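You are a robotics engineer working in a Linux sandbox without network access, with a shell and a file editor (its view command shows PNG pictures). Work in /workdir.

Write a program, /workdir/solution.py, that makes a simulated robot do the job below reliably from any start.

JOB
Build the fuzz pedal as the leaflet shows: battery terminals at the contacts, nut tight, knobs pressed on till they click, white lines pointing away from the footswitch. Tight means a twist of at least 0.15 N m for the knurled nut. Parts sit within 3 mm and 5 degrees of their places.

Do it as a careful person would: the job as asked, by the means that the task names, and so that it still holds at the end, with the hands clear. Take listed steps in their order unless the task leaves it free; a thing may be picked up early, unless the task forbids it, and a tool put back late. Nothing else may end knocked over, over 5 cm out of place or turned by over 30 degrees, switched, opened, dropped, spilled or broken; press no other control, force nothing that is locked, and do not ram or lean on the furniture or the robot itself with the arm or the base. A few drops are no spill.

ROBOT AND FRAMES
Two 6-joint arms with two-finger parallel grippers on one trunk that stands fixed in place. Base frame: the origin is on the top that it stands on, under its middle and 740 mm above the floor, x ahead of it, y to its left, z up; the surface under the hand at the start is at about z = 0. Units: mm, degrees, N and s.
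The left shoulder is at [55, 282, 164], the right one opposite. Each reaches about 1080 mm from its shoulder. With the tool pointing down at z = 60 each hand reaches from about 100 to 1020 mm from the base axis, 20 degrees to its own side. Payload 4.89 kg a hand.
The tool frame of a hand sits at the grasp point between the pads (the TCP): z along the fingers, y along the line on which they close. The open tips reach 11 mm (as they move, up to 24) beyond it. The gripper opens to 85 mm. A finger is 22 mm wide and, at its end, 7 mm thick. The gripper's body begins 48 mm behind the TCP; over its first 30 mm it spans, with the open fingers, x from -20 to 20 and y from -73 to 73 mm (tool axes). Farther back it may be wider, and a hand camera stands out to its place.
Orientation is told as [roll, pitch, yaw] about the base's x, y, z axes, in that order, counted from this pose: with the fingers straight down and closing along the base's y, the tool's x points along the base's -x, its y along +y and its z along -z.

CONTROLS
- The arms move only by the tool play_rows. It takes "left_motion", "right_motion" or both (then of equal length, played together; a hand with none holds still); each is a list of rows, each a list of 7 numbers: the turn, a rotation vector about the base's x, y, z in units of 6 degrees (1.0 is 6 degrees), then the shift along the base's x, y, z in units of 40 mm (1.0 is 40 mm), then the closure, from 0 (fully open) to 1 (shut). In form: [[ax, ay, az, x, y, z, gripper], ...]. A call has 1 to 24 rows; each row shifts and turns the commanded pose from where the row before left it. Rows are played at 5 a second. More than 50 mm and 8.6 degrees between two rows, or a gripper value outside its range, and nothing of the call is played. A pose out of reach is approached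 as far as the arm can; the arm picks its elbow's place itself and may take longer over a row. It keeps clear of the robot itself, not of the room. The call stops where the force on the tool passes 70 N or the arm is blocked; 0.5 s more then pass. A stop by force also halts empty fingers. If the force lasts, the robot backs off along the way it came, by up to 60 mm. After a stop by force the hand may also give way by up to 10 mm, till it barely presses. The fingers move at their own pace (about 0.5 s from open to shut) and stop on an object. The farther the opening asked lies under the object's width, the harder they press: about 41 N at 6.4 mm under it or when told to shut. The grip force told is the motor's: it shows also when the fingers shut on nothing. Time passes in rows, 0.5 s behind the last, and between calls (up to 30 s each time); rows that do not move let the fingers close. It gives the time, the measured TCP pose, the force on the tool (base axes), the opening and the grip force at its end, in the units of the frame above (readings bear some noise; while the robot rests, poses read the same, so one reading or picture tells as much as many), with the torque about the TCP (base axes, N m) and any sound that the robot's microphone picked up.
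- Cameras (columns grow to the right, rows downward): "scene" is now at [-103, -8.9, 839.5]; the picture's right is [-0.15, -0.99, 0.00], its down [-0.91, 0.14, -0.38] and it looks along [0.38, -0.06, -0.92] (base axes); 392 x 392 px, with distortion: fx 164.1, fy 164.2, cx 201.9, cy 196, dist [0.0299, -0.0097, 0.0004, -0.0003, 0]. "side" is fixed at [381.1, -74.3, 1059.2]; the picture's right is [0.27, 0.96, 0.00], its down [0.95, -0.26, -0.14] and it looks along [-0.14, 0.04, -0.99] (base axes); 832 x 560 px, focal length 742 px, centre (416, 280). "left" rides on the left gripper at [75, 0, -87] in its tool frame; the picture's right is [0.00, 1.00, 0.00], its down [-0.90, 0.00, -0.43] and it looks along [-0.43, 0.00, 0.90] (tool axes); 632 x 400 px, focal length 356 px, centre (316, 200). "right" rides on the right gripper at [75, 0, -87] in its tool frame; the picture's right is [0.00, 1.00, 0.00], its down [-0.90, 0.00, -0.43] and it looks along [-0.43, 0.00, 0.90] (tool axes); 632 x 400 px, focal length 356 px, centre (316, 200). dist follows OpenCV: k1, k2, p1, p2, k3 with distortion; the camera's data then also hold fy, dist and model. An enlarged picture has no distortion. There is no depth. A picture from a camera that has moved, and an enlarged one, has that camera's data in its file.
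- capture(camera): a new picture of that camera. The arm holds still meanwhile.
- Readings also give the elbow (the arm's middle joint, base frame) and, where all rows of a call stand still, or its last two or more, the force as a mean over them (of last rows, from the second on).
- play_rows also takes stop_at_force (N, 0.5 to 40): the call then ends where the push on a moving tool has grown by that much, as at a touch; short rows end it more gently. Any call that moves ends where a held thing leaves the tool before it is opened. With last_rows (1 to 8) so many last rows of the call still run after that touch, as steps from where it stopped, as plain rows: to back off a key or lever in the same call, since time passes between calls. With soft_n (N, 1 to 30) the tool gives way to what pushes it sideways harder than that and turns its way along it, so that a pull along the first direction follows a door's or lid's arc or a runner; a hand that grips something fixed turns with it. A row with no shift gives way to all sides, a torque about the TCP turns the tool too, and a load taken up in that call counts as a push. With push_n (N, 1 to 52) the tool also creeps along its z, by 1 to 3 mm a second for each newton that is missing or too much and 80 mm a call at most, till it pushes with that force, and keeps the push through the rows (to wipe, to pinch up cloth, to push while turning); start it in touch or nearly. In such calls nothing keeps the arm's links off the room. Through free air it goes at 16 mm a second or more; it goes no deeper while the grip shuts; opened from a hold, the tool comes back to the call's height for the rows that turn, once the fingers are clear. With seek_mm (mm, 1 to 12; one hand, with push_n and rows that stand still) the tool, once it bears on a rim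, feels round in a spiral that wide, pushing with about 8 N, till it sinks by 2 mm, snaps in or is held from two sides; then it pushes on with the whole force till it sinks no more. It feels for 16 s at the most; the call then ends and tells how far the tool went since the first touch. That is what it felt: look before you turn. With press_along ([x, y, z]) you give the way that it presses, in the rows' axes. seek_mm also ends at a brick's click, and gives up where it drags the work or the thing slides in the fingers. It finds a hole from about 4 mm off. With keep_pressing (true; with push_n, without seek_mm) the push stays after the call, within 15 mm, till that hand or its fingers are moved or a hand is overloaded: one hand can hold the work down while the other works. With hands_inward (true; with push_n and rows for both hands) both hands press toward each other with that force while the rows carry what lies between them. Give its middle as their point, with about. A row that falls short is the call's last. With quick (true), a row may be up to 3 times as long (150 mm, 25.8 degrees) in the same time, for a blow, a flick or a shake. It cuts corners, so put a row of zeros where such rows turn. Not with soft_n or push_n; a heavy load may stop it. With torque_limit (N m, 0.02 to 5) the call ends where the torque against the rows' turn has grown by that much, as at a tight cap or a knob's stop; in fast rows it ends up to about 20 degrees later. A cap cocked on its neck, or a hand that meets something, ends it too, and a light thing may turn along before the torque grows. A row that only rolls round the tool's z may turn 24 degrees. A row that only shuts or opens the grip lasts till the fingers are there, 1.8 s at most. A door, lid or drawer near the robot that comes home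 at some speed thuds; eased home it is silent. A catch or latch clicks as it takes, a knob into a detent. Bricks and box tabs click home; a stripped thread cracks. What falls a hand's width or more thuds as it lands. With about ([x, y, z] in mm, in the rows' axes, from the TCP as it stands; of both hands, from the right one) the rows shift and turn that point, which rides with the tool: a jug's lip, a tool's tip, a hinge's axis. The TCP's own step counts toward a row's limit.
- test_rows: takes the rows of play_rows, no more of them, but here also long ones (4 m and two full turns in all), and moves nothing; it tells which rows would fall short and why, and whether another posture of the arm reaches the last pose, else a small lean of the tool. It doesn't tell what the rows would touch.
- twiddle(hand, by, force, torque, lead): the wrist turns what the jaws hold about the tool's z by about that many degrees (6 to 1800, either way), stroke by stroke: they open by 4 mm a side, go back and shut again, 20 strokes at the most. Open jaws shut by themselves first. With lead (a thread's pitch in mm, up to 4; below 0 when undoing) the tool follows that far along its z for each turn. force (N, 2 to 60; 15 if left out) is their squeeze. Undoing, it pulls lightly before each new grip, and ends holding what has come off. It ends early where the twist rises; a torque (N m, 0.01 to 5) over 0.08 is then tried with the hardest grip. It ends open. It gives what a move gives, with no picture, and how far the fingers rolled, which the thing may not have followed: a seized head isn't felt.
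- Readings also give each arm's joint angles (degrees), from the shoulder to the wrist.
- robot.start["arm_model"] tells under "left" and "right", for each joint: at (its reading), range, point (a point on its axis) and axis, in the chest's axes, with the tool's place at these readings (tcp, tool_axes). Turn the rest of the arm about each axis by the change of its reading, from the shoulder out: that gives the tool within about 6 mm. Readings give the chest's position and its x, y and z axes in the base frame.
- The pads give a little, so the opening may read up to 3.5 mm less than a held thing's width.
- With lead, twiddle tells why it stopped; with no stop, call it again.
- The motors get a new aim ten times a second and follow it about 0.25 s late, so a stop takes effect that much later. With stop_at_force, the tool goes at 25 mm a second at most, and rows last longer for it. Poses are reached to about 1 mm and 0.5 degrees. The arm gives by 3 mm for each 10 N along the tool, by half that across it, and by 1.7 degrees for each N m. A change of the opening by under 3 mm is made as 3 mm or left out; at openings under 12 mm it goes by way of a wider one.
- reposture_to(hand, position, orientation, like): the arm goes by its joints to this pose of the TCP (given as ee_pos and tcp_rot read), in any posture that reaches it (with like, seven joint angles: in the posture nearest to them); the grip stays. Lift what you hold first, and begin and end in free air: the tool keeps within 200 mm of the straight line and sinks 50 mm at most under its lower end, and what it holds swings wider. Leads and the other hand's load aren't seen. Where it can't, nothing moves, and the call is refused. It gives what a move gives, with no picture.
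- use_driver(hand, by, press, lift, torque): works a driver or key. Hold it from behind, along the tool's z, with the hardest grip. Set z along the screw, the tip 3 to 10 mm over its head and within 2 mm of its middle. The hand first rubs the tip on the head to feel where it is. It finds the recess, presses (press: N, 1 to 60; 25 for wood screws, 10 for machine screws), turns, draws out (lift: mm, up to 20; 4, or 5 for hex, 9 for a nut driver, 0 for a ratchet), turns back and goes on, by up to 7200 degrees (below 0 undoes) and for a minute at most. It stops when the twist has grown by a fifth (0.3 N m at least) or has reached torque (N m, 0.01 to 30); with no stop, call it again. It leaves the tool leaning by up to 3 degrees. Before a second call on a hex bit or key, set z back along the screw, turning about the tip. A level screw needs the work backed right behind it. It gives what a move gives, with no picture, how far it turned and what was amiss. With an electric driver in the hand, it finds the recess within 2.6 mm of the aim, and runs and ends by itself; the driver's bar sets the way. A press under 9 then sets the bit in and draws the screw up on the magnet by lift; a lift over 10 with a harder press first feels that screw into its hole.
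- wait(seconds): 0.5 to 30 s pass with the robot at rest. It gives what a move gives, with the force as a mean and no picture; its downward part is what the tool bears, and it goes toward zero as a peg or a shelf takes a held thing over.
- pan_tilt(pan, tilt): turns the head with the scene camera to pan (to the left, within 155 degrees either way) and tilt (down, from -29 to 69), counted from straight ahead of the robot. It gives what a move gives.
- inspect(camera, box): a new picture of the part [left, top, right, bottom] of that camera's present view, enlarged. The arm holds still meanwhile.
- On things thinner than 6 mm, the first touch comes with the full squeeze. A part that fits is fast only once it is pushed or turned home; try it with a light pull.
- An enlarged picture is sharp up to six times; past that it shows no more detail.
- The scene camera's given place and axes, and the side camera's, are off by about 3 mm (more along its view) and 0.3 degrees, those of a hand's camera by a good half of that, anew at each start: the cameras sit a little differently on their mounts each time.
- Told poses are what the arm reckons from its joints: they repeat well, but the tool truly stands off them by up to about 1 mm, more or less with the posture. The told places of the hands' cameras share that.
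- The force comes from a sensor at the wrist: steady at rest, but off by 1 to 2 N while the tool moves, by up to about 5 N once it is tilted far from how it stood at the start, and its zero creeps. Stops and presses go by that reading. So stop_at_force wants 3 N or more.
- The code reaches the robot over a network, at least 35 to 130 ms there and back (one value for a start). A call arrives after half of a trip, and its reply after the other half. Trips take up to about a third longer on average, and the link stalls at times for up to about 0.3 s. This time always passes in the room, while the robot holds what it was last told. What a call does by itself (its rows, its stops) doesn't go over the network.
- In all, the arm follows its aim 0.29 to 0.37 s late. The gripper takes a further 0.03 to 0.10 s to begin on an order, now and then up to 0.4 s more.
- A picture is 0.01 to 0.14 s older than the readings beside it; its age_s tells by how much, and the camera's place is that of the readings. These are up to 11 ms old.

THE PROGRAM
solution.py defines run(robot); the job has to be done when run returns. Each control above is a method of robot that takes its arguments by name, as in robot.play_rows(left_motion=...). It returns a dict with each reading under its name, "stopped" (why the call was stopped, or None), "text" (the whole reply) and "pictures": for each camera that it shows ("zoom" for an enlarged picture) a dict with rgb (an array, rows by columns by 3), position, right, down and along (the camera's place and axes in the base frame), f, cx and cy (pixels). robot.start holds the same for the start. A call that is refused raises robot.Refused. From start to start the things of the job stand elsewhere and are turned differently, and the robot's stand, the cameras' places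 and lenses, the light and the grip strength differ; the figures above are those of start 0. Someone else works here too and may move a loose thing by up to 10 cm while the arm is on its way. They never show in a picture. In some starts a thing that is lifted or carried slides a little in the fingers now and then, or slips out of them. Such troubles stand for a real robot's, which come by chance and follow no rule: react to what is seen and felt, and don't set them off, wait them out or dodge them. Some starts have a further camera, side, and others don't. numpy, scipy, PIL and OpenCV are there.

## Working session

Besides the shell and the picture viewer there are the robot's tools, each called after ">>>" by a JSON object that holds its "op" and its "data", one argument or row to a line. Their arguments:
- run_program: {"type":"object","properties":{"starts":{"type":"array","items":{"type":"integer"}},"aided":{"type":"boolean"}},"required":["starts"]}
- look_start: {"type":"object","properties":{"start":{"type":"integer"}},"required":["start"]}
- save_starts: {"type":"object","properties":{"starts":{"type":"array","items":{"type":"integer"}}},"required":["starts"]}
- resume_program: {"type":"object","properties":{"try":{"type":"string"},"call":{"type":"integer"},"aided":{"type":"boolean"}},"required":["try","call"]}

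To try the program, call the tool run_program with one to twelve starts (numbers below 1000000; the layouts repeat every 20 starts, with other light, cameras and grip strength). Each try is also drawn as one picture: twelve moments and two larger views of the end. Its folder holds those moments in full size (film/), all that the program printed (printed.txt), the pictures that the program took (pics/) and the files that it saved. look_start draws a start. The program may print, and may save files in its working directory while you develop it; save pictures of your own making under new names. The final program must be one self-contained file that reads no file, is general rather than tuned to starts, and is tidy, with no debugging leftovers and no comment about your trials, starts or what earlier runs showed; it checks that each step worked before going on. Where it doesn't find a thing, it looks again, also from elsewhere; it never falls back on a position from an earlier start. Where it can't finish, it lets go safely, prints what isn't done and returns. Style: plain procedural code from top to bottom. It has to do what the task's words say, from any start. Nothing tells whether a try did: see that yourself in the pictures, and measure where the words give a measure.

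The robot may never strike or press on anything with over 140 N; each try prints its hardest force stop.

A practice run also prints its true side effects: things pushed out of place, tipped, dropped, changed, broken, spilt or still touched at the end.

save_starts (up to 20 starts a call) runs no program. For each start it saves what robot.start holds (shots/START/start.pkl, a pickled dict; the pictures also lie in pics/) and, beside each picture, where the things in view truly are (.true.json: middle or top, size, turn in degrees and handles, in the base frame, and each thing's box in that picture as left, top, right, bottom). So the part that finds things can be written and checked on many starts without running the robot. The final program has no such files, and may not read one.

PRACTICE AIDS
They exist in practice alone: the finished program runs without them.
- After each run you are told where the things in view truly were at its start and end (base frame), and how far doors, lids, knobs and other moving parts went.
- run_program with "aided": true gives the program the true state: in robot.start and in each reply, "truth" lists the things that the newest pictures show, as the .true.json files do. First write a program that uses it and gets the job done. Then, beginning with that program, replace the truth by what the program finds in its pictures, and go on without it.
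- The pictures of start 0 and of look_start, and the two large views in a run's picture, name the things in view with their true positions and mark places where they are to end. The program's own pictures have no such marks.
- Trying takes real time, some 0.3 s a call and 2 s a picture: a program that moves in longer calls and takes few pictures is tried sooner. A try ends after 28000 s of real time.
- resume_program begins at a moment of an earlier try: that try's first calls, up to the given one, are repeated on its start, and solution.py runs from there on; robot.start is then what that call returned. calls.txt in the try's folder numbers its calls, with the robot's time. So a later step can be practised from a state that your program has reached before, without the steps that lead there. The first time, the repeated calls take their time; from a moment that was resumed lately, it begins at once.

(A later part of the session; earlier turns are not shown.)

```bash
cd /workdir && ls && wc -l src/*.py && cat src/p1_geom.py src/p2_motion.py
```

```text
__pycache__
build.sh
dev
pics
runs
shots
solution.py
src
src_v1
src_v2
src_v3
start0
  138 src/p1_geom.py
  270 src/p2_motion.py
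  222 src/p3_fit.py
  296 src/p4_find.py
  501 src/p5_task.py
 1427 total
"""Build the fuzz pedal: battery, circuit board, shell, knurled nut and three knobs.

The parts are found with the hand cameras, first by colour and then by fitting their outlines.
Lengths are in mm, angles in degrees, forces in N, and poses are 4 x 4 matrices. The pedal's own
frame has its origin under the middle of the chassis, y away from the footswitch and z up.
"""
import cv2
import numpy as np
from numpy.linalg import inv, norm
from scipy.spatial import cKDTree
from scipy.spatial.distance import cdist
from scipy.spatial.transform import Rotation


# ---------------------------------------------------------------------------------------------
# Poses and solids
# ---------------------------------------------------------------------------------------------

RED, GREEN, BLUE, NAVY, GOLD, PALE, DARK = np.array([
    (0.8, -0.45, -0.4), (-0.4, 0.8, -0.45), (-0.7, -0.5, 0.5), (0.9, -2.6, 1.7), (0.7, 0.0, -0.7), (0.8, 0.55, 0.2), (-0.65, -0.65, -0.4)])


def frame(pos=(0, 0, 0), yaw=0.0, turn=None):
    """A pose from a position and either a yaw or a rotation vector."""
    pose = np.eye(4)
    pose[:3, :3] = Rotation.from_rotvec([0, 0, yaw] if turn is None else turn, degrees=True).as_matrix()
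    pose[:3, 3] = pos
    return pose


def apply(pose, points):
    return np.asarray(points, float) @ pose[:3, :3].T + pose[:3, 3]


def turn_of(pose):
    return Rotation.from_matrix(pose[:3, :3]).as_rotvec(degrees=True)


def yaw_of(pose):
    return np.degrees(np.arctan2(pose[1, 0] - pose[0, 1], pose[0, 0] + pose[1, 1]))


def tilt_of(pose):
    return np.degrees(np.arccos(np.clip(pose[2, 2], -1, 1)))


def gap(a, b):
    """The distance and the angle between two poses."""
    return norm(a[:3, 3] - b[:3, 3]), norm(turn_of(inv(a) @ b))


def raised(pose, height):
    return frame((0, 0, height)) @ pose


def wrap(angle):
    return (angle + 180) % 360 - 180


def block(x, y, hx, hy, z0, z1, tint=PALE, corner=0.0, bevel=0.0, weight=1.0, hole=False, lid=False, foot=True):
    """An upright prism over a rounded rectangle, or a hole of that shape.

    tint is the way in which its colour stands out, and its outline counts with that weight in a
    fit. With lid, the whole rim of its top shows in a picture; without foot, its lower rim does not.
    """
    corner = max(corner, bevel)
    count = int(corner * 1.6) + 2
    arc = (np.arange(count) + 0.5) / count * np.pi / 2
    spokes = np.c_[np.cos(arc), np.sin(arc)]
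    rim, normals = [], []
    for quarter, (a, b) in enumerate([(hx, hy), (hy, hx)] * 2):
        turn = frame(yaw=90 * quarter)[:2, :2].T
        n = int(min(2 * (b - corner) / 0.9, 40))
        side = np.c_[np.full(n, a - bevel), ((np.arange(n) + 0.5) / max(n, 1) * 2 - 1) * (b - corner)]
        rim += [side @ turn, ([a - corner, b - corner] + (corner - bevel) * spokes) @ turn]
        normals += [np.tile([1.0, 0.0], (n, 1)) @ turn, spokes @ turn]
    normals = np.vstack(normals)
    return dict(mid=np.array([x, y, (z0 + z1) / 2]), half=np.array([hx, hy, (z1 - z0) / 2]), tint=tint, corner=corner,
                bevel=bevel, weight=weight, hole=hole, lid=lid, foot=foot, rim=np.vstack(rim) + [x, y],
                normals=-normals if hole else normals, used=(np.abs(normals).max(1) > 0.9999) | (corner >= 1.5))


def rod(x, y, radius, z0, z1, tint=PALE, **looks):
    return block(x, y, radius, radius, z0, z1, tint, corner=radius, **looks)


def shifted(solids, by):
    return [dict(s, mid=s["mid"] + by, rim=s["rim"] + by[:2]) for s in solids]


def skin(solids):
    """Points over the sides of the solids, to keep clear of."""
    points = []
    for s in solids:
        if not s["hole"]:
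            rim = (s["rim"] + s["bevel"] * s["normals"])[::2]
            for z in s["mid"][2] + s["half"][2] * np.linspace(1, -1, int(s["half"][2] / 4) + 2):
                points.append(np.c_[rim, np.full(len(rim), z)])
    return np.vstack(points)


# ---------------------------------------------------------------------------------------------
# The parts
# ---------------------------------------------------------------------------------------------

SWITCH_Y = -38.0
POTS = [(0, -13), (-15, 17), (15, 17)]

SHAPES = {
    "chassis": [block(0, 0, 29, 60, 3, 5.6, corner=4, lid=True, foot=False),
                block(0, SWITCH_Y, 10, 10, 5.6, 34, BLUE, bevel=0.8, foot=False),
                rod(0, SWITCH_Y, 8.5, 34, 36.1, weight=0),
                rod(0, SWITCH_Y, 6, 36.1, 46, foot=False),
                rod(0, SWITCH_Y, 4.85, 46, 56.2, foot=False),
                rod(0, SWITCH_Y, 4, 56.2, 58, weight=0),
                block(0, -6.9, 14, 1.2, 5.6, 14.7, DARK),
                block(0, 48.9, 14, 1.2, 5.6, 14.7, DARK, weight=0.3),
                *[block(x, y, 1.2, 6.8, 5.6, 14.7, DARK) for x in (-15.2, 15.2) for y in (-1.3, 43.3)],
                *[rod(x, y, 2.86, 5.6, 24.6, GOLD, foot=False) for x in (-20, 20) for y in (-7, 49)],
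                *[rod(x, y, 1.6, 24.6, 29.9, GOLD, foot=False) for x, y in ((-20, -7), (20, 49))]],
    "battery": [block(0, -7.27, 13.25, 16.97, 0, 17.2, NAVY, bevel=1),
                block(0, 16.97, 13.25, 7.27, 0, 17.2, bevel=1),
                *[block(x, 25.5, 3.6, 1.25, 5, 12, weight=0) for x in (-6.4, 6.4)]],
    "board": [block(0, 0, 25, 33, 0, 1.6, GREEN, corner=2, lid=True, foot=False),
              *[rod(x, y, 2, 0, 1.6, -GREEN, hole=True, lid=True, foot=False) for x, y in ((-20, -28), (20, 28))],
              *[rod(x, y, 8, 1.6, 10.6, lid=True, foot=False) for x, y in POTS],
              *[rod(x, y, 3, 10.6, 27.6, foot=False) for x, y in POTS],
              *[rod(x, y, 2.4, 27.6, 29.2, weight=0) for x, y in POTS],
              *[block(x, y, 3.5, 4.5, 1.6, 6.6, tint, bevel=0.6)
                for x, y, tint in ((-17, -4, RED), (17, -4, GOLD), (17, -18, DARK))]],
    "shell": [block(0, 0, 29, 60, 0, 33, RED, corner=4, bevel=0.3, foot=False),
              rod(0, SWITCH_Y, 6.5, 30.5, 33, -RED, hole=True),
              *[rod(x, y + 21, 3.8, 30.5, 33, -RED, hole=True) for x, y in POTS]],
    "nut": [rod(0, 0, 11.6, 0, 9.2, lid=True, foot=False),
            rod(0, 0, 6.7, 8.7, 9.2, DARK, hole=True, lid=True, foot=False)],
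    "knob": [rod(0, 0, 8.38, 0, 16.3, DARK, bevel=1),
             block(0, 3.8, 1.05, 3.8, 16.4, 16.7, lid=True, foot=False, weight=3)],
}


# ---------------------------------------------------------------------------------------------
# The robot's body and the room to keep clear of
# ---------------------------------------------------------------------------------------------

SIDE = {"left": 1, "right": -1}
OTHER = {"left": "right", "right": "left"}
DOWN = np.diag([-1.0, 1.0, -1.0, 1.0])
UP = np.array([0.0, 0.0, 1.0])
OPEN = 85.2
RIGHT_WALL = -545

state = {}


def tool_pose(pos, yaw=0.0, pitch=0.0):
    return frame(pos, yaw) @ frame(turn=(0, pitch, 0)) @ DOWN


def tip_reach(width):
    """How far the fingertips reach beyond the TCP at this opening."""
    return np.interp(width, [0, 17, 34, 51, 68, 85], [23.6, 24.2, 23.0, 20.5, 16.6, 10.7])


def chain(a, b, radius, count):
    """Balls (x, y, z, radius) along a line."""
    return np.c_[np.linspace(a, b, count), np.full(count, radius)]


POST = np.vstack([chain((0, 0, 5), (0, 0, 45), 48, 3), chain((-5, 0, 100), (-103, 0, 760), 22, 28),
                  chain((-110, -12, 85), (58, -12, 85), 16, 12), chain((-110, 12, 85), (58, 12, 85), 16, 12),
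                  chain((-103, -40, 830), (-103, 40, 830), 70, 3)])


def posture(hand, tool):
    """The arm with its elbow up for this tool pose, or None out of reach.

    It gives the heading of the arm, the roll of its last joint, and balls over its three stretches.
    """
    side, along = SIDE[hand], tool[:3, 2]
    base = np.array([60.0, 420.0 * side, 164.0])
    wrist = tool[:3, 3] - 242 * along
    dx, dy = (wrist - base)[:2]
    if np.hypot(dx, dy) < 165:
        return None
    heading = np.arctan2(dy, dx) + side * np.arcsin(134 / np.hypot(dx, dy))
    ahead = np.array([np.cos(heading), np.sin(heading), 0])
    inward = side * np.array([ahead[1], -ahead[0], 0])
    axis = side * np.cross(inward, along)
    if norm(axis) < 0.3:
        return None
    axis /= norm(axis)
    bend = wrist - 100 * axis
    out, up = (bend - base) @ ahead, bend[2] - base[2]
    span = np.hypot(out, up)
    if not 135 < span < 805:
        return None
    lift = np.arctan2(up, out) + np.arccos((425 ** 2 + span ** 2 - 392 ** 2) / (850 * span))
    elbow = base + 425 * (np.cos(lift) * ahead + np.sin(lift) * UP)
    roll = np.degrees(np.arctan2(np.cross(axis, tool[:3, 0]) @ along, -axis @ tool[:3, 0]))
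    near = np.vstack([chain(base - 150 * UP, base - 130 * UP, 74, 2), chain(base - 90 * UP, base + 15 * UP, 62, 4),
                      chain(base + 50 * inward, base + 158 * inward, 64, 4),
                      chain(base + 138 * inward, elbow + 138 * inward, 54, 12)])
    middle = np.vstack([chain(elbow + 158 * inward, elbow, 64, 5),
                        chain(elbow + 7 * inward, bend - 127 * inward, 45, 12)])
    far = np.vstack([chain(bend - 145 * inward, bend, 44, 6), chain(bend - 18 * axis, wrist, 44, 5),
                     chain(wrist - 18 * along, wrist + 130 * along, 42, 6)])
    return dict(heading=np.degrees(heading), roll=roll, near=near, middle=middle, far=far)


def hand_balls(width):
    """Balls over the gripper's body with its camera, and over its fingers, in the tool frame."""
    tip, y = tip_reach(width), width / 2
    body = [chain((50, 0, -108), (50, 0, -108), 14, 1), chain((82, -6, -101), (82, 6, -101), 24, 2)]
    fingers = []
    for s in (-1, 1):
        knuckle = (0, s * (43 + 0.12 * width), -68)
        body += [chain((0, 0, -68), knuckle, 22, 3), chain(knuckle, (0, s * (y + 10), tip - 50), 17, 4)]
        fingers += [chain((-7.8, s * (y + 3.5), tip - z), (7.8, s * (y + 3.5), tip - z), 3.7, 5) for z in (3.7, 9, 16, 26)]
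        fingers += [chain((0, s * (y + 7), tip - 18), (0, s * (y + 8), tip - 34), 7, 3)]
    return np.vstack(body), np.vstack(fingers)


def placed(pose, balls):
    return np.c_[apply(pose, balls[:, :3]), balls[:, 3]]


def apart(a, b):
    return (cdist(a[:, :3], b[:, :3]) - a[:, 3:] - b[:, 3]).min()


def whole_arm(hand, tool):
    arm = posture(hand, tool)
    return np.vstack([arm["near"], arm["middle"], arm["far"], placed(tool, np.vstack(hand_balls(OPEN)))])


def room(hand, tools, width=OPEN, load=None, without=None):
    """The least room to spare over these tool poses: for the arm, and from the things on the bench.

    load holds points of a held part in the tool frame; without is a part that does not count.
    """
    body, fingers = hand_balls(width)
    gripper = np.vstack([body, fingers])
    if load is not None:
        gripper = np.vstack([gripper, np.c_[load, np.zeros(len(load))]])
    other = whole_arm(OTHER[hand], state["aim"][OTHER[hand]] if hand == state["hand"] else parking(OTHER[hand]))
    arm_room, grippers, wrists = np.inf, [], []
    for tool in tools:
        arm = posture(hand, tool)
        if arm is None or abs(arm["roll"]) > 166:
            return -np.inf, -np.inf
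        own = placed(tool, gripper)
        links = np.vstack([arm["middle"], arm["far"], own])
        every = np.vstack([arm["near"], links])
        arm_room = min(arm_room, apart(own, arm["near"]) - 25, apart(arm["far"], arm["near"]) - 30,
                       apart(every, POST) - 12, apart(every, other) - 20,
                       (every[:, 1] - every[:, 3]).min() - RIGHT_WALL, (placed(tool, body) @ [0, 0, 1, -1]).min() - 8,
                       (arm["far"] @ [0, 0, 1, -1]).min() - 40)
        grippers.append(own)
        wrists.append(arm["far"])
    grippers = np.vstack(grippers)
    front = np.vstack([grippers, *wrists])
    arm_room = min(arm_room, (state["leaflets"].query(front[:, :3], distance_upper_bound=110)[0] - front[:, 3]).min() - 8)
    low = grippers[grippers[:, 2] < 110]
    if len(low) == 0:
        return arm_room, 50.0
    return arm_room, (cdist(low[:, :3], things(without, low[:, :2])) - low[:, 3:]).min(initial=50.0)


def on_bench():
    """The parts on the bench whose place is known."""
    return [part for part in state["parts"] if part["pose"] is not None]


def things(without=None, around=None):
    """Points over all that is known to lie on the bench, or over as much of it as is near these places."""
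    points = np.vstack([state["clutter"], *[apply(p["pose"], p["skin"]) for p in on_bench() if p is not without]])
    if around is not None:
        points = points[cKDTree(around).query(points[:, :2], distance_upper_bound=45)[0] < 45]
    return points


def glide(hand, start, goal, step=38.0):
    """Poses along the straight line to the goal, turning the way round that the last joint allows."""
    ends = [posture(hand, pose) or dict(roll=0, heading=0) for pose in (start, goal)]
    yaws = [yaw_of(pose @ DOWN) for pose in (start, goal)]
    leans = [turn_of(pose @ DOWN @ frame(yaw=-yaw)) for pose, yaw in zip((start, goal), yaws)]
    turn = ends[1]["roll"] + ends[1]["heading"] - ends[0]["roll"] - ends[0]["heading"]
    turn += wrap(yaws[1] - yaws[0] - turn)
    shift = goal[:3, 3] - start[:3, 3]
    count = int(max(norm(shift) / step, (abs(turn) + norm(leans[1] - leans[0])) / 8)) + 1
    return [frame(start[:3, 3] + s * shift, turn=leans[0] + s * (leans[1] - leans[0])) @ frame(yaw=yaws[0] + s * turn) @ DOWN
            for s in np.arange(1, count + 1) / count]


def routes(hand, start, goal, width, load):
    """Clear ways from start to goal, as lists of corner poses: up, across and down, the simplest first."""
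    def spare(poses):
        arm_room, bench_room = room(hand, poses, width, load)
        return min(arm_room, bench_room - 6)

    needed = min(0, spare([start]), spare([goal])) - 2
    if needed < -100:
        return
    for height in (TRAVEL, 200, 340):
        first, last = (raised(pose, max(0, height - pose[2, 3])) for pose in (start, goal))
        choices = [[first, last]]
        for x, y in ((290, 0), (330, 260 * SIDE[hand]), (330, -150 * SIDE[hand]), (420, 0), (210, 0)):
            hub_first, hub_last = first.copy(), last.copy()
            hub_first[:2, 3] = hub_last[:2, 3] = x, y
            choices += [[first, hub_last, last], [first, hub_first, last], [first, hub_first, hub_last, last]]
        for choice in choices:
            corners = [start]
            for pose in choice + [goal]:
                if max(gap(corners[-1], pose)) > 0.01:
                    corners.append(pose)
            if all(spare(glide(hand, a, b, 25)) >= needed for a, b in zip(corners, corners[1:])):
                yield corners


# ---------------------------------------------------------------------------------------------
# Moving
# ---------------------------------------------------------------------------------------------

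TRAVEL = 105.0


def call(control, **arguments):
    reply = getattr(state["robot"], control)(**arguments)
    if "left_ee_pos" in reply:
        state["reading"] = reply
        state["clicks"] += "snap" in reply["text"]
    return reply


def reading(hand, name):
    return np.array(state["reading"][f"{hand}_{name}"], float)


def measured(hand):
    turn = Rotation.from_euler("xyz", reading(hand, "tcp_rot"), degrees=True).as_rotvec(degrees=True)
    return frame(reading(hand, "ee_pos"), turn=turn) @ DOWN


def rows_for(hand, poses):
    closure = float(np.clip(1 - state["width"][hand] / OPEN, 0, 1))
    poses = [state["aim"][hand], *poses]
    return [[*map(float, turn_of(b @ inv(a)) / 6), *map(float, (b[:3, 3] - a[:3, 3]) / 40), closure]
            for a, b in zip(poses, poses[1:])]


def play(hand, poses, give=0, **options):
    """Moves the tool through the poses, and tells whether it was not stopped on its way.

    give is how far the tool may be held back by what it touches.
    """
    for i in range(0, len(poses), 24):
        reply = call("play_rows", **{hand + "_motion": rows_for(hand, poses[i:i + 24])}, **options)
        aim, now = poses[i:i + 24][-1], measured(hand)
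        short = max(gap(aim, now)) > 2.5 + give
        if reply["stopped"] or short or "push_n" in options:
            aim = now
        elif not give:
            aim = frame(0.7 * aim[:3, 3] + 0.3 * now[:3, 3], turn=0.3 * turn_of(now @ inv(aim))) @ frame(turn=turn_of(aim))
        state["aim"][hand] = aim
        if reply["stopped"] or (short and "push_n" not in options):
            return False
    return True


def move(hand, goal, step=38.0, **options):
    return play(hand, glide(hand, state["aim"][hand], goal, step), **options)


def set_width(hand, width):
    state["width"][hand] = width
    play(hand, [state["aim"][hand]], give=10)


def in_reach(hand, corners):
    """Whether the robot itself finds nothing in the way of a walk through these poses."""
    poses = [state["aim"][hand]]
    for corner in corners:
        poses += glide(hand, poses[-1], corner, 1000)[::-8][::-1]
    return len(poses) <= 25 and "fall short" not in call("test_rows", **{hand + "_motion": rows_for(hand, poses[1:])})["text"]


def load():
    """Points over the part in the hand, in the tool frame."""
    return apply(state["held"]["in_hand"], state["held"]["skin"][::3]) if state["held"] else None


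def travel(hand, goal, then=()):
    """Takes the tool to the goal by a clear route, if the poses in then can be reached from there."""
    for tried, corners in enumerate(routes(hand, state["aim"][hand], goal, max(state["width"][hand], reading(hand, "width")), load())):
        if in_reach(hand, [*corners[1:], *then] or corners):
            return play(hand, [pose for a, b in zip(corners, corners[1:]) for pose in glide(hand, a, b)])
        if tried == 3:
            break
    return False


def parking(hand):
    return tool_pose((45, 180 * SIDE[hand], 705), -60 * SIDE[hand])


def park(hand):
    """Folds the arm up over its shoulder, which leaves the whole bench to the other one."""
    return gap(state["aim"][hand], parking(hand))[0] < 5 or travel(hand, parking(hand))
```

```bash
cd /workdir && cat src/p3_fit.py src/p4_find.py
```

```text
# ---------------------------------------------------------------------------------------------
# Pictures, and fitting the outline of a part to them
# ---------------------------------------------------------------------------------------------

LENS = frame((75, 0, -87), turn=(0, -25.53, 0)) @ frame(yaw=90)


def view_from(hand, tool, picture):
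    """A picture's optics with the pose of the camera, and with what the hand itself puts in the way."""
    own = [(finger_solids(reading(hand, "width")), tool)]
    if state["held"]:
        own.append((state["held"]["solids"], tool @ state["held"]["in_hand"]))
    return dict(tool=tool, camera=tool @ state["lens"][hand], own=own, f=picture["f"],
                centre=np.array([picture["cx"], picture["cy"]]) - 0.5, size=np.array(picture["rgb"].shape[1::-1]))


def pixels(view, points):
    seen = apply(inv(view["camera"]), points)
    return seen[..., :2] / np.maximum(seen[..., 2:], 1) * view["f"] + view["centre"]


def on_level(view, spots, height):
    """Where the rays through these pixels meet the level plane at that height."""
    spots = np.asarray(spots, float)
    rays = np.concatenate([(spots - view["centre"]) / view["f"], np.ones_like(spots[..., :1])], -1) @ view["camera"][:3, :3].T
    eye = view["camera"][:3, 3]
    return eye + rays * (height - eye[2]) / np.minimum(rays[..., 2:], -0.05)


def in_picture(view, spots, margin=3):
    return ((spots >= margin) & (spots <= view["size"] - 1 - margin)).all(-1)


def look(hand, around=None):
    """A new view from the hand: all of it, or enlarged around these points."""
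    if around is None:
        picture = call("capture", camera=hand)["pictures"][hand]
    else:
        whole = view_from(hand, measured(hand), state["optics"][hand])
        spots, size = pixels(whole, around), whole["size"]
        half = size / 2 * np.clip(((np.ptp(spots, axis=0) + 14) / size).max(), 1 / 6, 1)
        middle = np.clip((spots.min(0) + spots.max(0)) / 2, half, size - half)
        picture = call("inspect", camera=hand, box=[int(round(v)) for v in (*(middle - half), *(middle + half))])["pictures"]["zoom"]
    tone = cv2.GaussianBlur(np.sqrt(picture["rgb"].astype(np.float32) + 4), (0, 0), 1.0)
    return dict(view_from(hand, measured(hand), picture), tone=tone)


def brightness(view, points):
    """The picture's brightness at a table of points."""
    return cv2.remap(view["tone"].mean(2), pixels(view, points).astype(np.float32), None, cv2.INTER_LINEAR)


def finger_solids(width):
    """What the fingers hide from the hand's camera, in the tool frame."""
    tip, y = tip_reach(width), width / 2
    return [solid for s in (-1, 1) for solid in (
        block(0, s * (y + 3.9), 11.2, 3.9, tip - 38, tip + 0.3), block(0, s * (y + 10), 9, 6, tip - 40, tip - 8),
        block(0, s * (y + 16), 19, 16, tip - 75, tip - 36))]


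def hidden(points, eye, solids, margin=0.15):
    """Which of the points are hidden from the eye by one of the solids."""
    ray = (eye - points) / norm(eye - points, axis=1, keepdims=True)
    ray[np.abs(ray) < 1e-9] = 1e-9
    result = np.zeros(len(points), bool)
    for s in solids:
        if s["hole"]:
            continue
        start, half = points - s["mid"], s["half"] + margin
        a, b = (-half - start) / ray, (half - start) / ray
        enter, leave = np.minimum(a, b).max(1), np.maximum(a, b).min(1)
        if s["corner"] == s["half"][0] == s["half"][1]:
            slope = (ray[:, :2] ** 2).sum(1)
            nearest = -(start[:, :2] * ray[:, :2]).sum(1) / slope
            inside = half[0] ** 2 - ((start[:, :2] + nearest[:, None] * ray[:, :2]) ** 2).sum(1)
            run = np.where(inside > 0, np.sqrt(np.abs(inside) / slope), -1e9)
            enter, leave = np.maximum(enter, nearest - run), np.minimum(leave, nearest + run)
        result |= (leave > np.maximum(enter, 0)) & (leave > 1.2)
    return result


def contour(solid, eye):
    """Points on a solid's outline as seen from the eye, each with the direction across the outline."""
    rim, normals, bevel, mid, half = (solid[key] for key in ("rim", "normals", "bevel", "mid", "half"))
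    toward = ((eye[:2] - rim) * normals).sum(1)
    facing = toward > 0
    points, along = [], []
    for up in (1, -1) if solid["foot"] else (1,):
        z = mid[2] + up * (half[2] - bevel)
        seen = (eye[2] - z) * up > 0
        shown = solid["used"] & ((facing != seen) | (solid["lid"] and up == 1 and seen))
        points.append(np.c_[rim[shown], np.full(shown.sum(), z)])
        along.append(np.c_[-normals[shown, 1], normals[shown, 0], np.zeros(shown.sum())])
    if not solid["hole"] and half[2] > 2:
        heights = mid[2] + np.arange(bevel + 1 - half[2], half[2] - bevel - 0.5, 1.5)
        for i in np.flatnonzero(facing != np.roll(facing, 1)):
            out = normals[i] * abs(toward[i - 1]) + normals[i - 1] * abs(toward[i])
            out /= norm(out)
            edge = mid[:2] + np.sign(out) * (half[:2] - solid["corner"]) + out * (solid["corner"] - bevel)
            points.append(np.c_[np.tile(edge, (len(heights), 1)), heights])
            along.append(np.tile(UP, (len(heights), 1)))
    points = np.vstack(points)
    across = np.cross(np.vstack(along), eye - points)
    across *= np.where((across * (points - mid)).sum(1) < 0, -1, 1)[:, None] / (norm(across, axis=1, keepdims=True) + 1e-9)
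    return points + bevel * across, across


def outline(view, solids, pose, blockers=()):
    """The points of a part's outline that this view shows, with the direction across it, weight and tint.

    blockers are pairs of solids and their pose that may stand in front, as the fingers may.
    """
    eye = view["camera"][:3, 3]
    own_eye = apply(inv(pose), eye)
    rows = []
    for s in solids:
        if s["weight"] > 0:
            points, across = contour(s, own_eye)
            others = [o for o in solids if o is not s and not (s["hole"] and bored(o, s))]
            rows.append(np.c_[points, across, np.tile([s["weight"], *s["tint"]], (len(points), 1))][~hidden(points, own_eye, others)])
    rows = np.vstack(rows)
    points = apply(pose, rows[:, :3])
    shown = in_picture(view, pixels(view, points))
    for others, place in (*view["own"], *blockers):
        if others is not solids:
            shown &= ~hidden(apply(inv(place), points), apply(inv(place), eye), others, 0.5)
    return points[shown], rows[shown, 3:6] @ pose[:3, :3].T, rows[shown, 6], rows[shown, 7:]


def bored(solid, hole):
    """Whether the hole opens in the top of that solid."""
    return abs(solid["mid"][2] + solid["half"][2] - hole["mid"][2] - hole["half"][2]) < 0.1


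def edge_offsets(view, points, across, reach):
    """How far across the outline the picture's best edge lies at each point, and how strong it is."""
    spots = pixels(view, points)
    ways = apply(inv(view["camera"]), points + across)[:, :2] - apply(inv(view["camera"]), points)[:, :2]
    ways /= norm(ways, axis=1, keepdims=True)
    scale = ((pixels(view, points + 0.1 * across) - spots) * ways).sum(1) * 10
    span = int(np.clip(reach * np.median(scale), 2, 60)) + 2
    steps = np.arange(-span, span + 1.0)
    lines = (spots[:, None] + steps[:, None] * ways[:, None]).astype(np.float32)
    profile = cv2.remap(view["tone"], lines[..., 0], lines[..., 1], cv2.INTER_LINEAR, borderMode=cv2.BORDER_REPLICATE)
    slope = norm(profile[:, 2:] - profile[:, :-2], axis=2) / 2
    peaks = (slope[:, 1:-1] >= slope[:, :-2]) & (slope[:, 1:-1] > slope[:, 2:])
    merit = np.sqrt(slope[:, 1:-1]) * peaks * np.exp(-(steps[2:-2] / span) ** 2)
    best = merit.argmax(1)
    a, b, c = (slope[np.arange(len(points)), best + i] for i in range(3))
    offsets = steps[best + 2] + np.clip(0.5 * (a - c) / np.minimum(a - 2 * b + c, -1e-6), -0.5, 0.5)
    return offsets / scale, b * (merit.max(1) > 0)


def fit(views, solids, pose, leeway, blockers=(), reaches=(3, 2, 1.4, 1, 0.7, 0.7)):
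    """Refines a part's pose, and tells what share of its outline then lies on edges in the pictures.

    leeway is how far off the given pose may be, along and about the base's axes.
    """
    first, hold, share = pose, 1 / np.square(leeway), 0.0
    for reach in reaches:
        rows = []
        for view in views:
            points, across, weight, _ = outline(view, solids, pose, blockers)
            if len(points):
                offsets, strength = edge_offsets(view, points, across, reach)
                rows.append(np.c_[across, np.radians(np.cross(points - pose[:3, 3], across)), offsets, weight, strength])
        if sum(map(len, rows)) < 12:
            return pose, 0.0
        rows = np.vstack(rows)
        slopes, (offsets, weight, strength) = rows[:, :6], rows[:, 6:].T
        trust = 4 * weight * np.clip(strength / 0.4, 0, 1) / (1 + (4 * offsets / reach) ** 2)
        drift = np.r_[pose[:3, 3] - first[:3, 3], turn_of(pose @ inv(first))]
        step = np.linalg.solve(slopes.T @ (slopes * trust[:, None]) + np.diag(hold), slopes.T @ (trust * offsets) - hold * drift)
        pose = frame(pose[:3, 3] + step[:3], turn=step[3:]) @ frame(turn=turn_of(pose))
        share = np.average(np.clip(strength / 0.25, 0, 1) * (np.abs(offsets - slopes @ step) < 0.4), weights=weight)
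    return pose, share


def grid(reach, step, axes):
    """Shifts of up to reach along each of the axes."""
    ticks = np.arange(-round(reach / step), round(reach / step) + 1) * step
    return np.stack(np.meshgrid(*[ticks] * len(axes)), -1).reshape(-1, len(axes)) @ np.array(axes)


def search(views, solids, poses, shifts, step, blockers=()):
    """Each of the poses at the shift where the colours change across its outline as they should, the best first."""
    sums, totals = np.zeros((len(poses), len(shifts))), np.full(len(poses), 10.0)
    for view in views:
        depth = apply(inv(view["camera"]), poses[0][:3, 3])[2]
        tone = cv2.GaussianBlur(view["tone"], (0, 0), np.clip(0.5 * step * view["f"] / max(depth, 50), 0.5, 12))
        moves = (shifts @ view["camera"][:3, :3]).astype(np.float32)[:, None]
        for i, pose in enumerate(poses):
            points, across, weight, tint = outline(view, solids, pose, blockers)
            if len(points) == 0:
                continue
            few = slice(None, None, len(points) // 200 + 1)
            sides = []
            for side in (-step, step):
                seen = apply(inv(view["camera"]), points + side * across)[few].astype(np.float32) + moves
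                spots = (seen[..., :2] * (view["f"] / seen[..., 2:]) + view["centre"]).astype(np.float32)
                sides.append(cv2.remap(tone, spots, None, cv2.INTER_LINEAR, borderMode=cv2.BORDER_REPLICATE))
            sums[i] += np.clip(np.einsum("spc,pc->sp", sides[0] - sides[1], tint[few]) / 1.5, -1, 1) @ weight[few]
            totals[i] += weight[few].sum()
    scores = sums.max(1) / totals
    return [(scores[i], frame(shifts[sums[i].argmax()]) @ poses[i]) for i in np.argsort(-scores)]


FINGERS = [solid for s in (-1, 1) for solid in (block(10.95, s * 46.6, 0.05, 2.53, -26.76, 7.17, weight=2),
                                                block(0, s * 42.62, 11, 0.05, -26.76, 10.7, DARK, foot=False))]


def calibrate(hand):
    """Finds how the camera truly sits on the hand, from its pictures of the open fingers."""
    tool = measured(hand)
    views = [dict(look(hand, apply(tool, [(18, s * 56, -30), (-16, s * 38, 15), (16, s * 48, 15)])), own=[]) for s in (-1, 1)]
    found = search(views, FINGERS, [views[0]["tool"]], grid(8, 1, np.eye(3)), 1)[0][1]
    found, share = fit(views, FINGERS, found, (3, 3, 3, 0.3, 0.3, 0.3), reaches=(1, 0.7, 0.5, 0.4, 0.3))
    if share > 0.5:
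        state["lens"][hand] = inv(found) @ views[0]["camera"]
    return share > 0.5


# ---------------------------------------------------------------------------------------------
# Finding the parts and the obstacles
# ---------------------------------------------------------------------------------------------

CELL = 3.0
CELLS = np.stack(np.meshgrid(np.arange(-60, 660, CELL), np.arange(-510, 510, CELL), indexing="ij"), -1)
LEVEL = np.eye(3)[:2]
STILL = np.zeros((1, 3))
LEAFLET_SLOPE, LEAFLET_HEIGHT = 2.75, 270

# The patch that gives a part away: its colour, its area, and its middle in the part's frame.
PATCHES = {"shell": ("red", 8000, (0, 0, 28)), "board": ("green", 3100, (0, 0, 2)), "chassis": ("pale", 7000, (0, 0, 6)),
           "battery": ("pale", 480, (0, 17, 14)), "nut": ("pale", 480, (0, 0, 8)), "knob": ("dark", 290, (0, 0, 9))}

# What shows of the parts that can fall over, when they have.
FALLEN = {"battery": SHAPES["battery"], "nut": [rod(0, 0, 11.7, 0, 9.1, 2 * GOLD)], "knob": SHAPES["knob"][:1]}

# Where a part bears a bright mark, which tells its top from its underside.
MARKS = {"battery": (0, -7, 17.2), "knob": (0, 0, 16.6)}

# The turns of the round parts that look different.
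TURNS = {"nut": [0], "knob": range(0, 360, 8)}

OVERVIEWS = [tool_pose((x, y, 340), 0, pitch) for x, y, pitch in (
    (350, 190, 0), (240, 170, 30), (330, -40, 5), (220, -170, 35), (260, -280, 20), (350, -260, 0))]
CLOSER_VIEWS = [tool_pose((x, y, 230), 0, pitch) for x, y, pitch in (
    (350, -340, 0), (260, -250, 35), (350, -110, 0), (220, -90, 35), (220, 110, 35), (350, 110, 0), (350, 300, 0), (280, 260, 35))]


def new_part(name):
    """A part has a pose on the bench if that is known, or else may have one in the hand or a seat on the pedal."""
    return dict(name=name, solids=SHAPES[name], skin=skin(SHAPES[name]), patch=PATCHES[name],
                pose=None, in_hand=None, seat=None, tried=[])


def missing():
    """The loose parts whose place is not known."""
    return [part for part in state["parts"] if all(part[key] is None for key in ("pose", "in_hand", "seat"))]


def corners_of(part, pose, margin):
    low, high = part["skin"].min(0) - margin, part["skin"].max(0) + margin
    return apply(pose, (low + high) / 2 + grid(1, 1, np.diag(high - low) / 2))


def neighbours(part, pose):
    """The solids of the other parts that stand near enough to hide some of this one."""
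    return [(p["solids"], p["pose"]) for p in on_bench() if p is not part and gap(p["pose"], pose)[0] < 130]


def covered(view, bodies, margin):
    """The pixels that are covered by these pairs of solids and their pose."""
    mask = np.zeros(view["size"][::-1], np.uint8)
    for solids, pose in bodies:
        for s in solids:
            points = apply(pose, s["mid"] + grid(1, 1, np.diag(s["half"] + margin)))
            points = points[apply(inv(view["camera"]), points)[:, 2] > 5]
            if len(points) > 2:
                cv2.fillConvexPoly(mask, cv2.convexHull(pixels(view, points).astype(np.int32)), 1)
    return mask > 0


def colours(view):
    """The pixels of each colour that matters, judged against the bench. The hand is left out."""
    sight = ~covered(view, view["own"], 1.5)
    logs = 2 * np.log(view["tone"])
    blue = logs[..., 2] - logs[..., 0]
    logs = logs - np.median(logs[sight & (blue > np.percentile(blue[sight], 80) - 0.25)], axis=0)
    blue, light = logs[..., 2] - logs[..., 0], logs.mean(2)
    green = 1.5 * (logs[..., 1] - light)
    masks = dict(any=sight, bench=(np.abs(blue) < 0.22) & (np.abs(green) < 0.15) & (light > -1.1) & (light < 0.55),
                 red=blue < -1.3, green=green > 0.3, dark=(light < -0.75) & (blue < -0.18) & (np.abs(green) < 0.2),
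                 pale=((blue < -0.25) & (blue > -0.95) & (light > -0.25)) | (light > 0.6))
    return {name: mask & sight for name, mask in masks.items()}


def laid_flat(view, mask):
    """The cells of the bench that lie under these pixels."""
    spots = pixels(view, np.dstack([CELLS, np.zeros(CELLS.shape[:2])])).astype(np.float32)
    return cv2.remap(mask.astype(np.float32), spots, None, cv2.INTER_LINEAR) > 0.5


def spread(cells, reach):
    return cv2.distanceTransform((~cells).astype(np.uint8), cv2.DIST_L2, 5) * CELL <= reach


def behind(bare):
    """The cells beyond the open bench, where the leaflets stand."""
    _, labels, stats, _ = cv2.connectedComponentsWithStats(bare.astype(np.uint8))
    bench = bare & (stats[labels, cv2.CC_STAT_AREA] > 8000 / CELL ** 2)
    return spread(~spread(bench, 60), 60) & (CELLS[..., 0] > 330)


def at_feet(places):
    """Whether these places lie at the foot of an arm or of the robot's post."""
    return np.any([norm(places - (x, y), axis=-1) < radius for x, y, radius in ((60, 420, 85), (60, -420, 85), (0, 0, 60))], axis=0)


def chart(views):
    """Maps the leaflets, and all else on the bench that is no known part."""
    seen, bare = np.zeros((2, *CELLS.shape[:2]), bool)
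    for view in views:
        masks = colours(view)
        seen |= laid_flat(view, masks["any"])
        bare |= laid_flat(view, masks["any"] & (masks["bench"] | covered(view, [(p["solids"], p["pose"]) for p in on_bench()], 3)))
    tall = spread(behind(bare), 25) & ~bare
    low = cv2.morphologyEx((seen & ~bare & ~tall & ~at_feet(CELLS)).astype(np.uint8), cv2.MORPH_OPEN, np.ones((3, 3))) > 0
    rims = CELLS[low & spread(~low, 2 * CELL)]
    state["clutter"] = np.vstack([np.c_[rims, np.full(len(rims), z)] for z in (4, 11, 18)])
    tops = np.dstack([CELLS, np.minimum(np.cumsum(tall, axis=0) * CELL * LEAFLET_SLOPE, LEAFLET_HEIGHT)])[::2, ::2][tall[::2, ::2]]
    columns = np.vstack([tops - depth * UP for depth in np.arange(0, LEAFLET_HEIGHT, 9)])
    state["leaflets"] = cKDTree(columns[columns[:, 2] > 0])


def patches(view, masks, beyond, part):
    """Patches of the part's colour and about its size, the likeliest first: their place, and how unsure it is."""
    colour, area, middle = part["patch"]
    known = covered(view, [(p["solids"], p["pose"]) for p in on_bench()], 1.5)
    mask = cv2.morphologyEx((masks[colour] & ~known).astype(np.uint8), cv2.MORPH_CLOSE, np.ones((3 if area < 1000 else 7,) * 2))
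    ground = (masks["bench"] | known).astype(np.float32)
    found = []
    for rim in cv2.findContours(mask, cv2.RETR_EXTERNAL, cv2.CHAIN_APPROX_SIMPLE)[0]:
        rim = cv2.convexHull(rim)[:, 0]
        hull = on_level(view, rim, middle[2])[:, :2].astype(np.float32)
        size = cv2.contourArea(hull)
        if 0.4 < size / area < 2.6 and in_picture(view, rim, 1).all():
            place = np.array(cv2.minAreaRect(hull)[0])
            ring = place + (hull - place) * (1 + 7 / norm(hull - place, axis=1, keepdims=True))
            ring = np.linspace(ring, np.roll(ring, 1, axis=0), 4)
            ring = pixels(view, np.dstack([ring, np.full(ring.shape[:2], middle[2])])).astype(np.float32)
            alone = cv2.remap(ground, ring, None, cv2.INTER_LINEAR).mean() > 0.55
            if alone and not at_feet(place) and cdist([place], beyond).min(initial=99) > CELL:
                found.append((abs(np.log(size / area)), np.r_[place, middle[2]], 4 + abs(size - area) ** 0.5 / 2.5))
    return [patch[1:] for patch in sorted(found, key=lambda patch: patch[0])]


def resting(part, turn):
    """The part's pose when it is turned like that and touches the bench."""
    return raised(frame(turn=turn), -apply(frame(turn=turn), part["skin"])[:, 2].min())


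def toppled(pose):
    return tilt_of(pose) > 60


def solids_of(part, pose):
    return FALLEN[part["name"]] if toppled(pose) else part["solids"]


def leeway_of(part):
    """How a part on the bench may lie otherwise than thought. Only the board may be propped up."""
    return (5, 5, 3, 6, 6, 8) if part["name"] == "board" else (5, 5, 0.02, 0.02, 0.02, 8)


def distinct(found):
    """The three best of the scored poses that are turned differently."""
    chosen = []
    for score, pose in found:
        if all(gap(pose, other)[1] > 25 for _, other in chosen):
            chosen.append((score, pose))
    return chosen[:3]


def lie_of(view, part, place, reach, lie):
    """The part's pose with its patch near that place, lying like lie but for its yaw, and the score of its outline there."""
    solids, blockers = solids_of(part, lie), neighbours(part, frame(place))
    size = np.ptp(part["skin"], axis=0).max()
    step = float(np.clip(size / 28, 1.0, 4))
    plain = [s for s in solids if s["half"].max() > size / 18]
    centred = frame((*-apply(lie, part["patch"][2])[:2], 0)) @ lie
    yaws = [0] if part["name"] == "nut" and not toppled(lie) else range(0, 360, 8)
    poses = [frame((*place[:2], 0), yaw) @ centred for yaw in yaws]
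    found = distinct(search([view], plain, poses, grid(reach, step, LEVEL), step, blockers))
    if part["name"] == "board":
        leans = [frame((0, 0, 0.55 * tilt), turn=tilt * frame(yaw=way)[:3, 0]) for tilt in (14, 28) for way in range(0, 360, 45)]
        propped = [pose @ lean for _, pose in found for lean in leans]
        found += search([view], plain, propped, grid(12, step, LEVEL), step, blockers)[:3]
    fitted = [fit([view], solids, pose, leeway_of(part), blockers, (2 * step, 1.5 * step, step, 1.5, 1, 1))[0] for _, pose in found]
    score, pose = search([view], solids, fitted, STILL, 0.8, blockers)[0]
    shown, whole = outline(view, solids, pose, blockers)[2].sum(), outline(dict(view, own=()), solids, pose)[2].sum()
    return score * min(1, 1.25 * shown / (whole + 1)), pose


def right_way_up(view, pose, mark):
    """The pose, turned over if the face that the camera sees shows that the mark is on the other side."""
    over = frame((0, 0, mark[2]), turn=(0, 180, 0))
    for way in (pose, pose @ over):
        sight = apply(inv(way), view["camera"][:3, 3]) - mark
        if sight[2] > 0.25 * norm(sight):
            tone = brightness(view, apply(way, (grid(4, 1, LEVEL) + mark).reshape(9, 9, 3)))
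            return way if np.percentile(norm(np.gradient(tone), axis=0), 93) > 0.9 else way @ over
    return pose


def recognise(hand, part, place, reach):
    """Looks closely at a patch. It gives the part's pose, upright or fallen over, if the patch belongs to that part."""
    radius = norm(part["skin"][:, :2] - part["patch"][2][:2], axis=1).max()
    view = look(hand, place + grid(1, 1, LEVEL) * (radius + reach + 6))
    score, pose = lie_of(view, part, place, reach, np.eye(4))
    if part["name"] in FALLEN:
        fallen_score, fallen_pose = lie_of(view, part, place, reach, resting(part, (0, 90, 0)))
        if fallen_score - 0.14 > score:
            score, pose = fallen_score - 0.14, fallen_pose
    if score < 0.5:
        return None
    return right_way_up(view, pose, MARKS[part["name"]]) if part["name"] in MARKS else pose


def scan(hand):
    """Looks for the parts whose place is not known in the hand's present view, and gives that view."""
    view = look(hand)
    masks = colours(view)
    beyond = CELLS[behind(laid_flat(view, masks["bench"]))]
    missed = set()
    for part in missing():
        if part["name"] not in missed:
            for place, reach in patches(view, masks, beyond, part)[:3]:
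                part["pose"] = recognise(hand, part, place, reach)
                if part["pose"] is not None:
                    break
            else:
                missed.add(part["name"])
    return view


def survey(hand):
    """Finds the loose parts and the obstacles anew from high above."""
    views = []
    for tool in OVERVIEWS if state["aim"][hand][1, 3] > 0 else OVERVIEWS[::-1]:
        if travel(hand, tool):
            if not views:
                for part in on_bench():
                    part["pose"] = part["pose"] if part is state["pedal"] else None
            views.append(scan(hand))
    if len(views) == len(OVERVIEWS):
        chart(views)


def locate(name):
    """The parts of that name whose place is known. If there is none, it is looked for from high above, then from nearer."""
    def found():
        return [part for part in on_bench() if part["name"] == name]

    if not found():
        survey(state["hand"])
    for tool in CLOSER_VIEWS:
        if not found() and travel(state["hand"], tool):
            scan(state["hand"])
    return found()


def along_line(view, pose):
    """A knob's pose turned to the middle of its white line, as found on a row of cuts across that."""
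    across, along = np.meshgrid(np.arange(-2.5, 2.51, 0.1), np.arange(1, 6.6, 0.5))
    tone = brightness(view, apply(pose, np.dstack([across, along, np.full_like(along, 16.6)])))
    white = np.clip((tone - tone.min(1, keepdims=True)) / (np.ptp(tone, axis=1, keepdims=True) + 1e-6), 0.3, 0.7) - 0.299
    return pose @ frame(yaw=-np.degrees(np.polyfit(along[:, 0], (white * across).sum(1) / white.sum(1), 1)[0]))


def examine(hand, part, poses, leeway, shifts=STILL):
    """Looks closely for the part near one of the poses, the likeliest first. It gives the pose that it has there, or None."""
    solids, blockers = solids_of(part, poses[0]), neighbours(part, poses[0])
    view = look(hand, corners_of(part, poses[0], np.abs(shifts).max() + 4))
    best = search([view], solids, poses, shifts, 1, blockers)[0][1]
    found = []
    for start in [poses[0], best] if max(gap(poses[0], best)) > 0.1 else [best]:
        pose, share = fit([view], solids, start, leeway, blockers, (2, 1.4, 1, 0.7, 0.7, 0.7))
        found.append((share + search([view], solids, [pose], STILL, 0.8, blockers)[0][0], share, pose))
    merit, share, pose = max(found, key=lambda fitted: fitted[0])
    if part["name"] == "knob" and not toppled(pose):
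        pose = along_line(view, along_line(view, pose))
    return pose if merit > 0.95 or share > 0.75 else None


def still_there(hand, part):
    """Whether a part on the bench lies about where it is thought to. Its pose is corrected, or else forgotten."""
    turns = [0] if toppled(part["pose"]) else TURNS.get(part["name"], [0, -5, 5, 180])
    poses = [part["pose"] @ frame(yaw=yaw) for yaw in turns]
    part["pose"] = examine(hand, part, poses, leeway_of(part), grid(8, 1, LEVEL))
    return part["pose"] is not None


def vantage(hand, part, tool):
    """A pose above the given one, and turned like it, from which the camera sees most of that part."""
    choices = []
    for x, y in [(x, y) for x in (0, -25, 25, -50, 50) for y in (0, -40, 40, -80, 80)]:
        place = part["pose"][:3, 3] + tool[:3, :3] @ (x, y, 0)
        pose = frame((*(place - tool[:3, 3])[:2], 135 - tool[2, 3])) @ tool
        shown = outline(view_from(hand, pose, state["optics"][hand]), part["solids"], part["pose"])[2].sum()
        choices.append((shown * (1 - np.hypot(x, y) / 400), pose))
    for _, pose in sorted(choices, key=lambda choice: -choice[0]):
        if min(room(hand, [pose], reading(hand, "width"), load())) > 0:
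            return pose
    return raised(tool, 135 - tool[2, 3])
```

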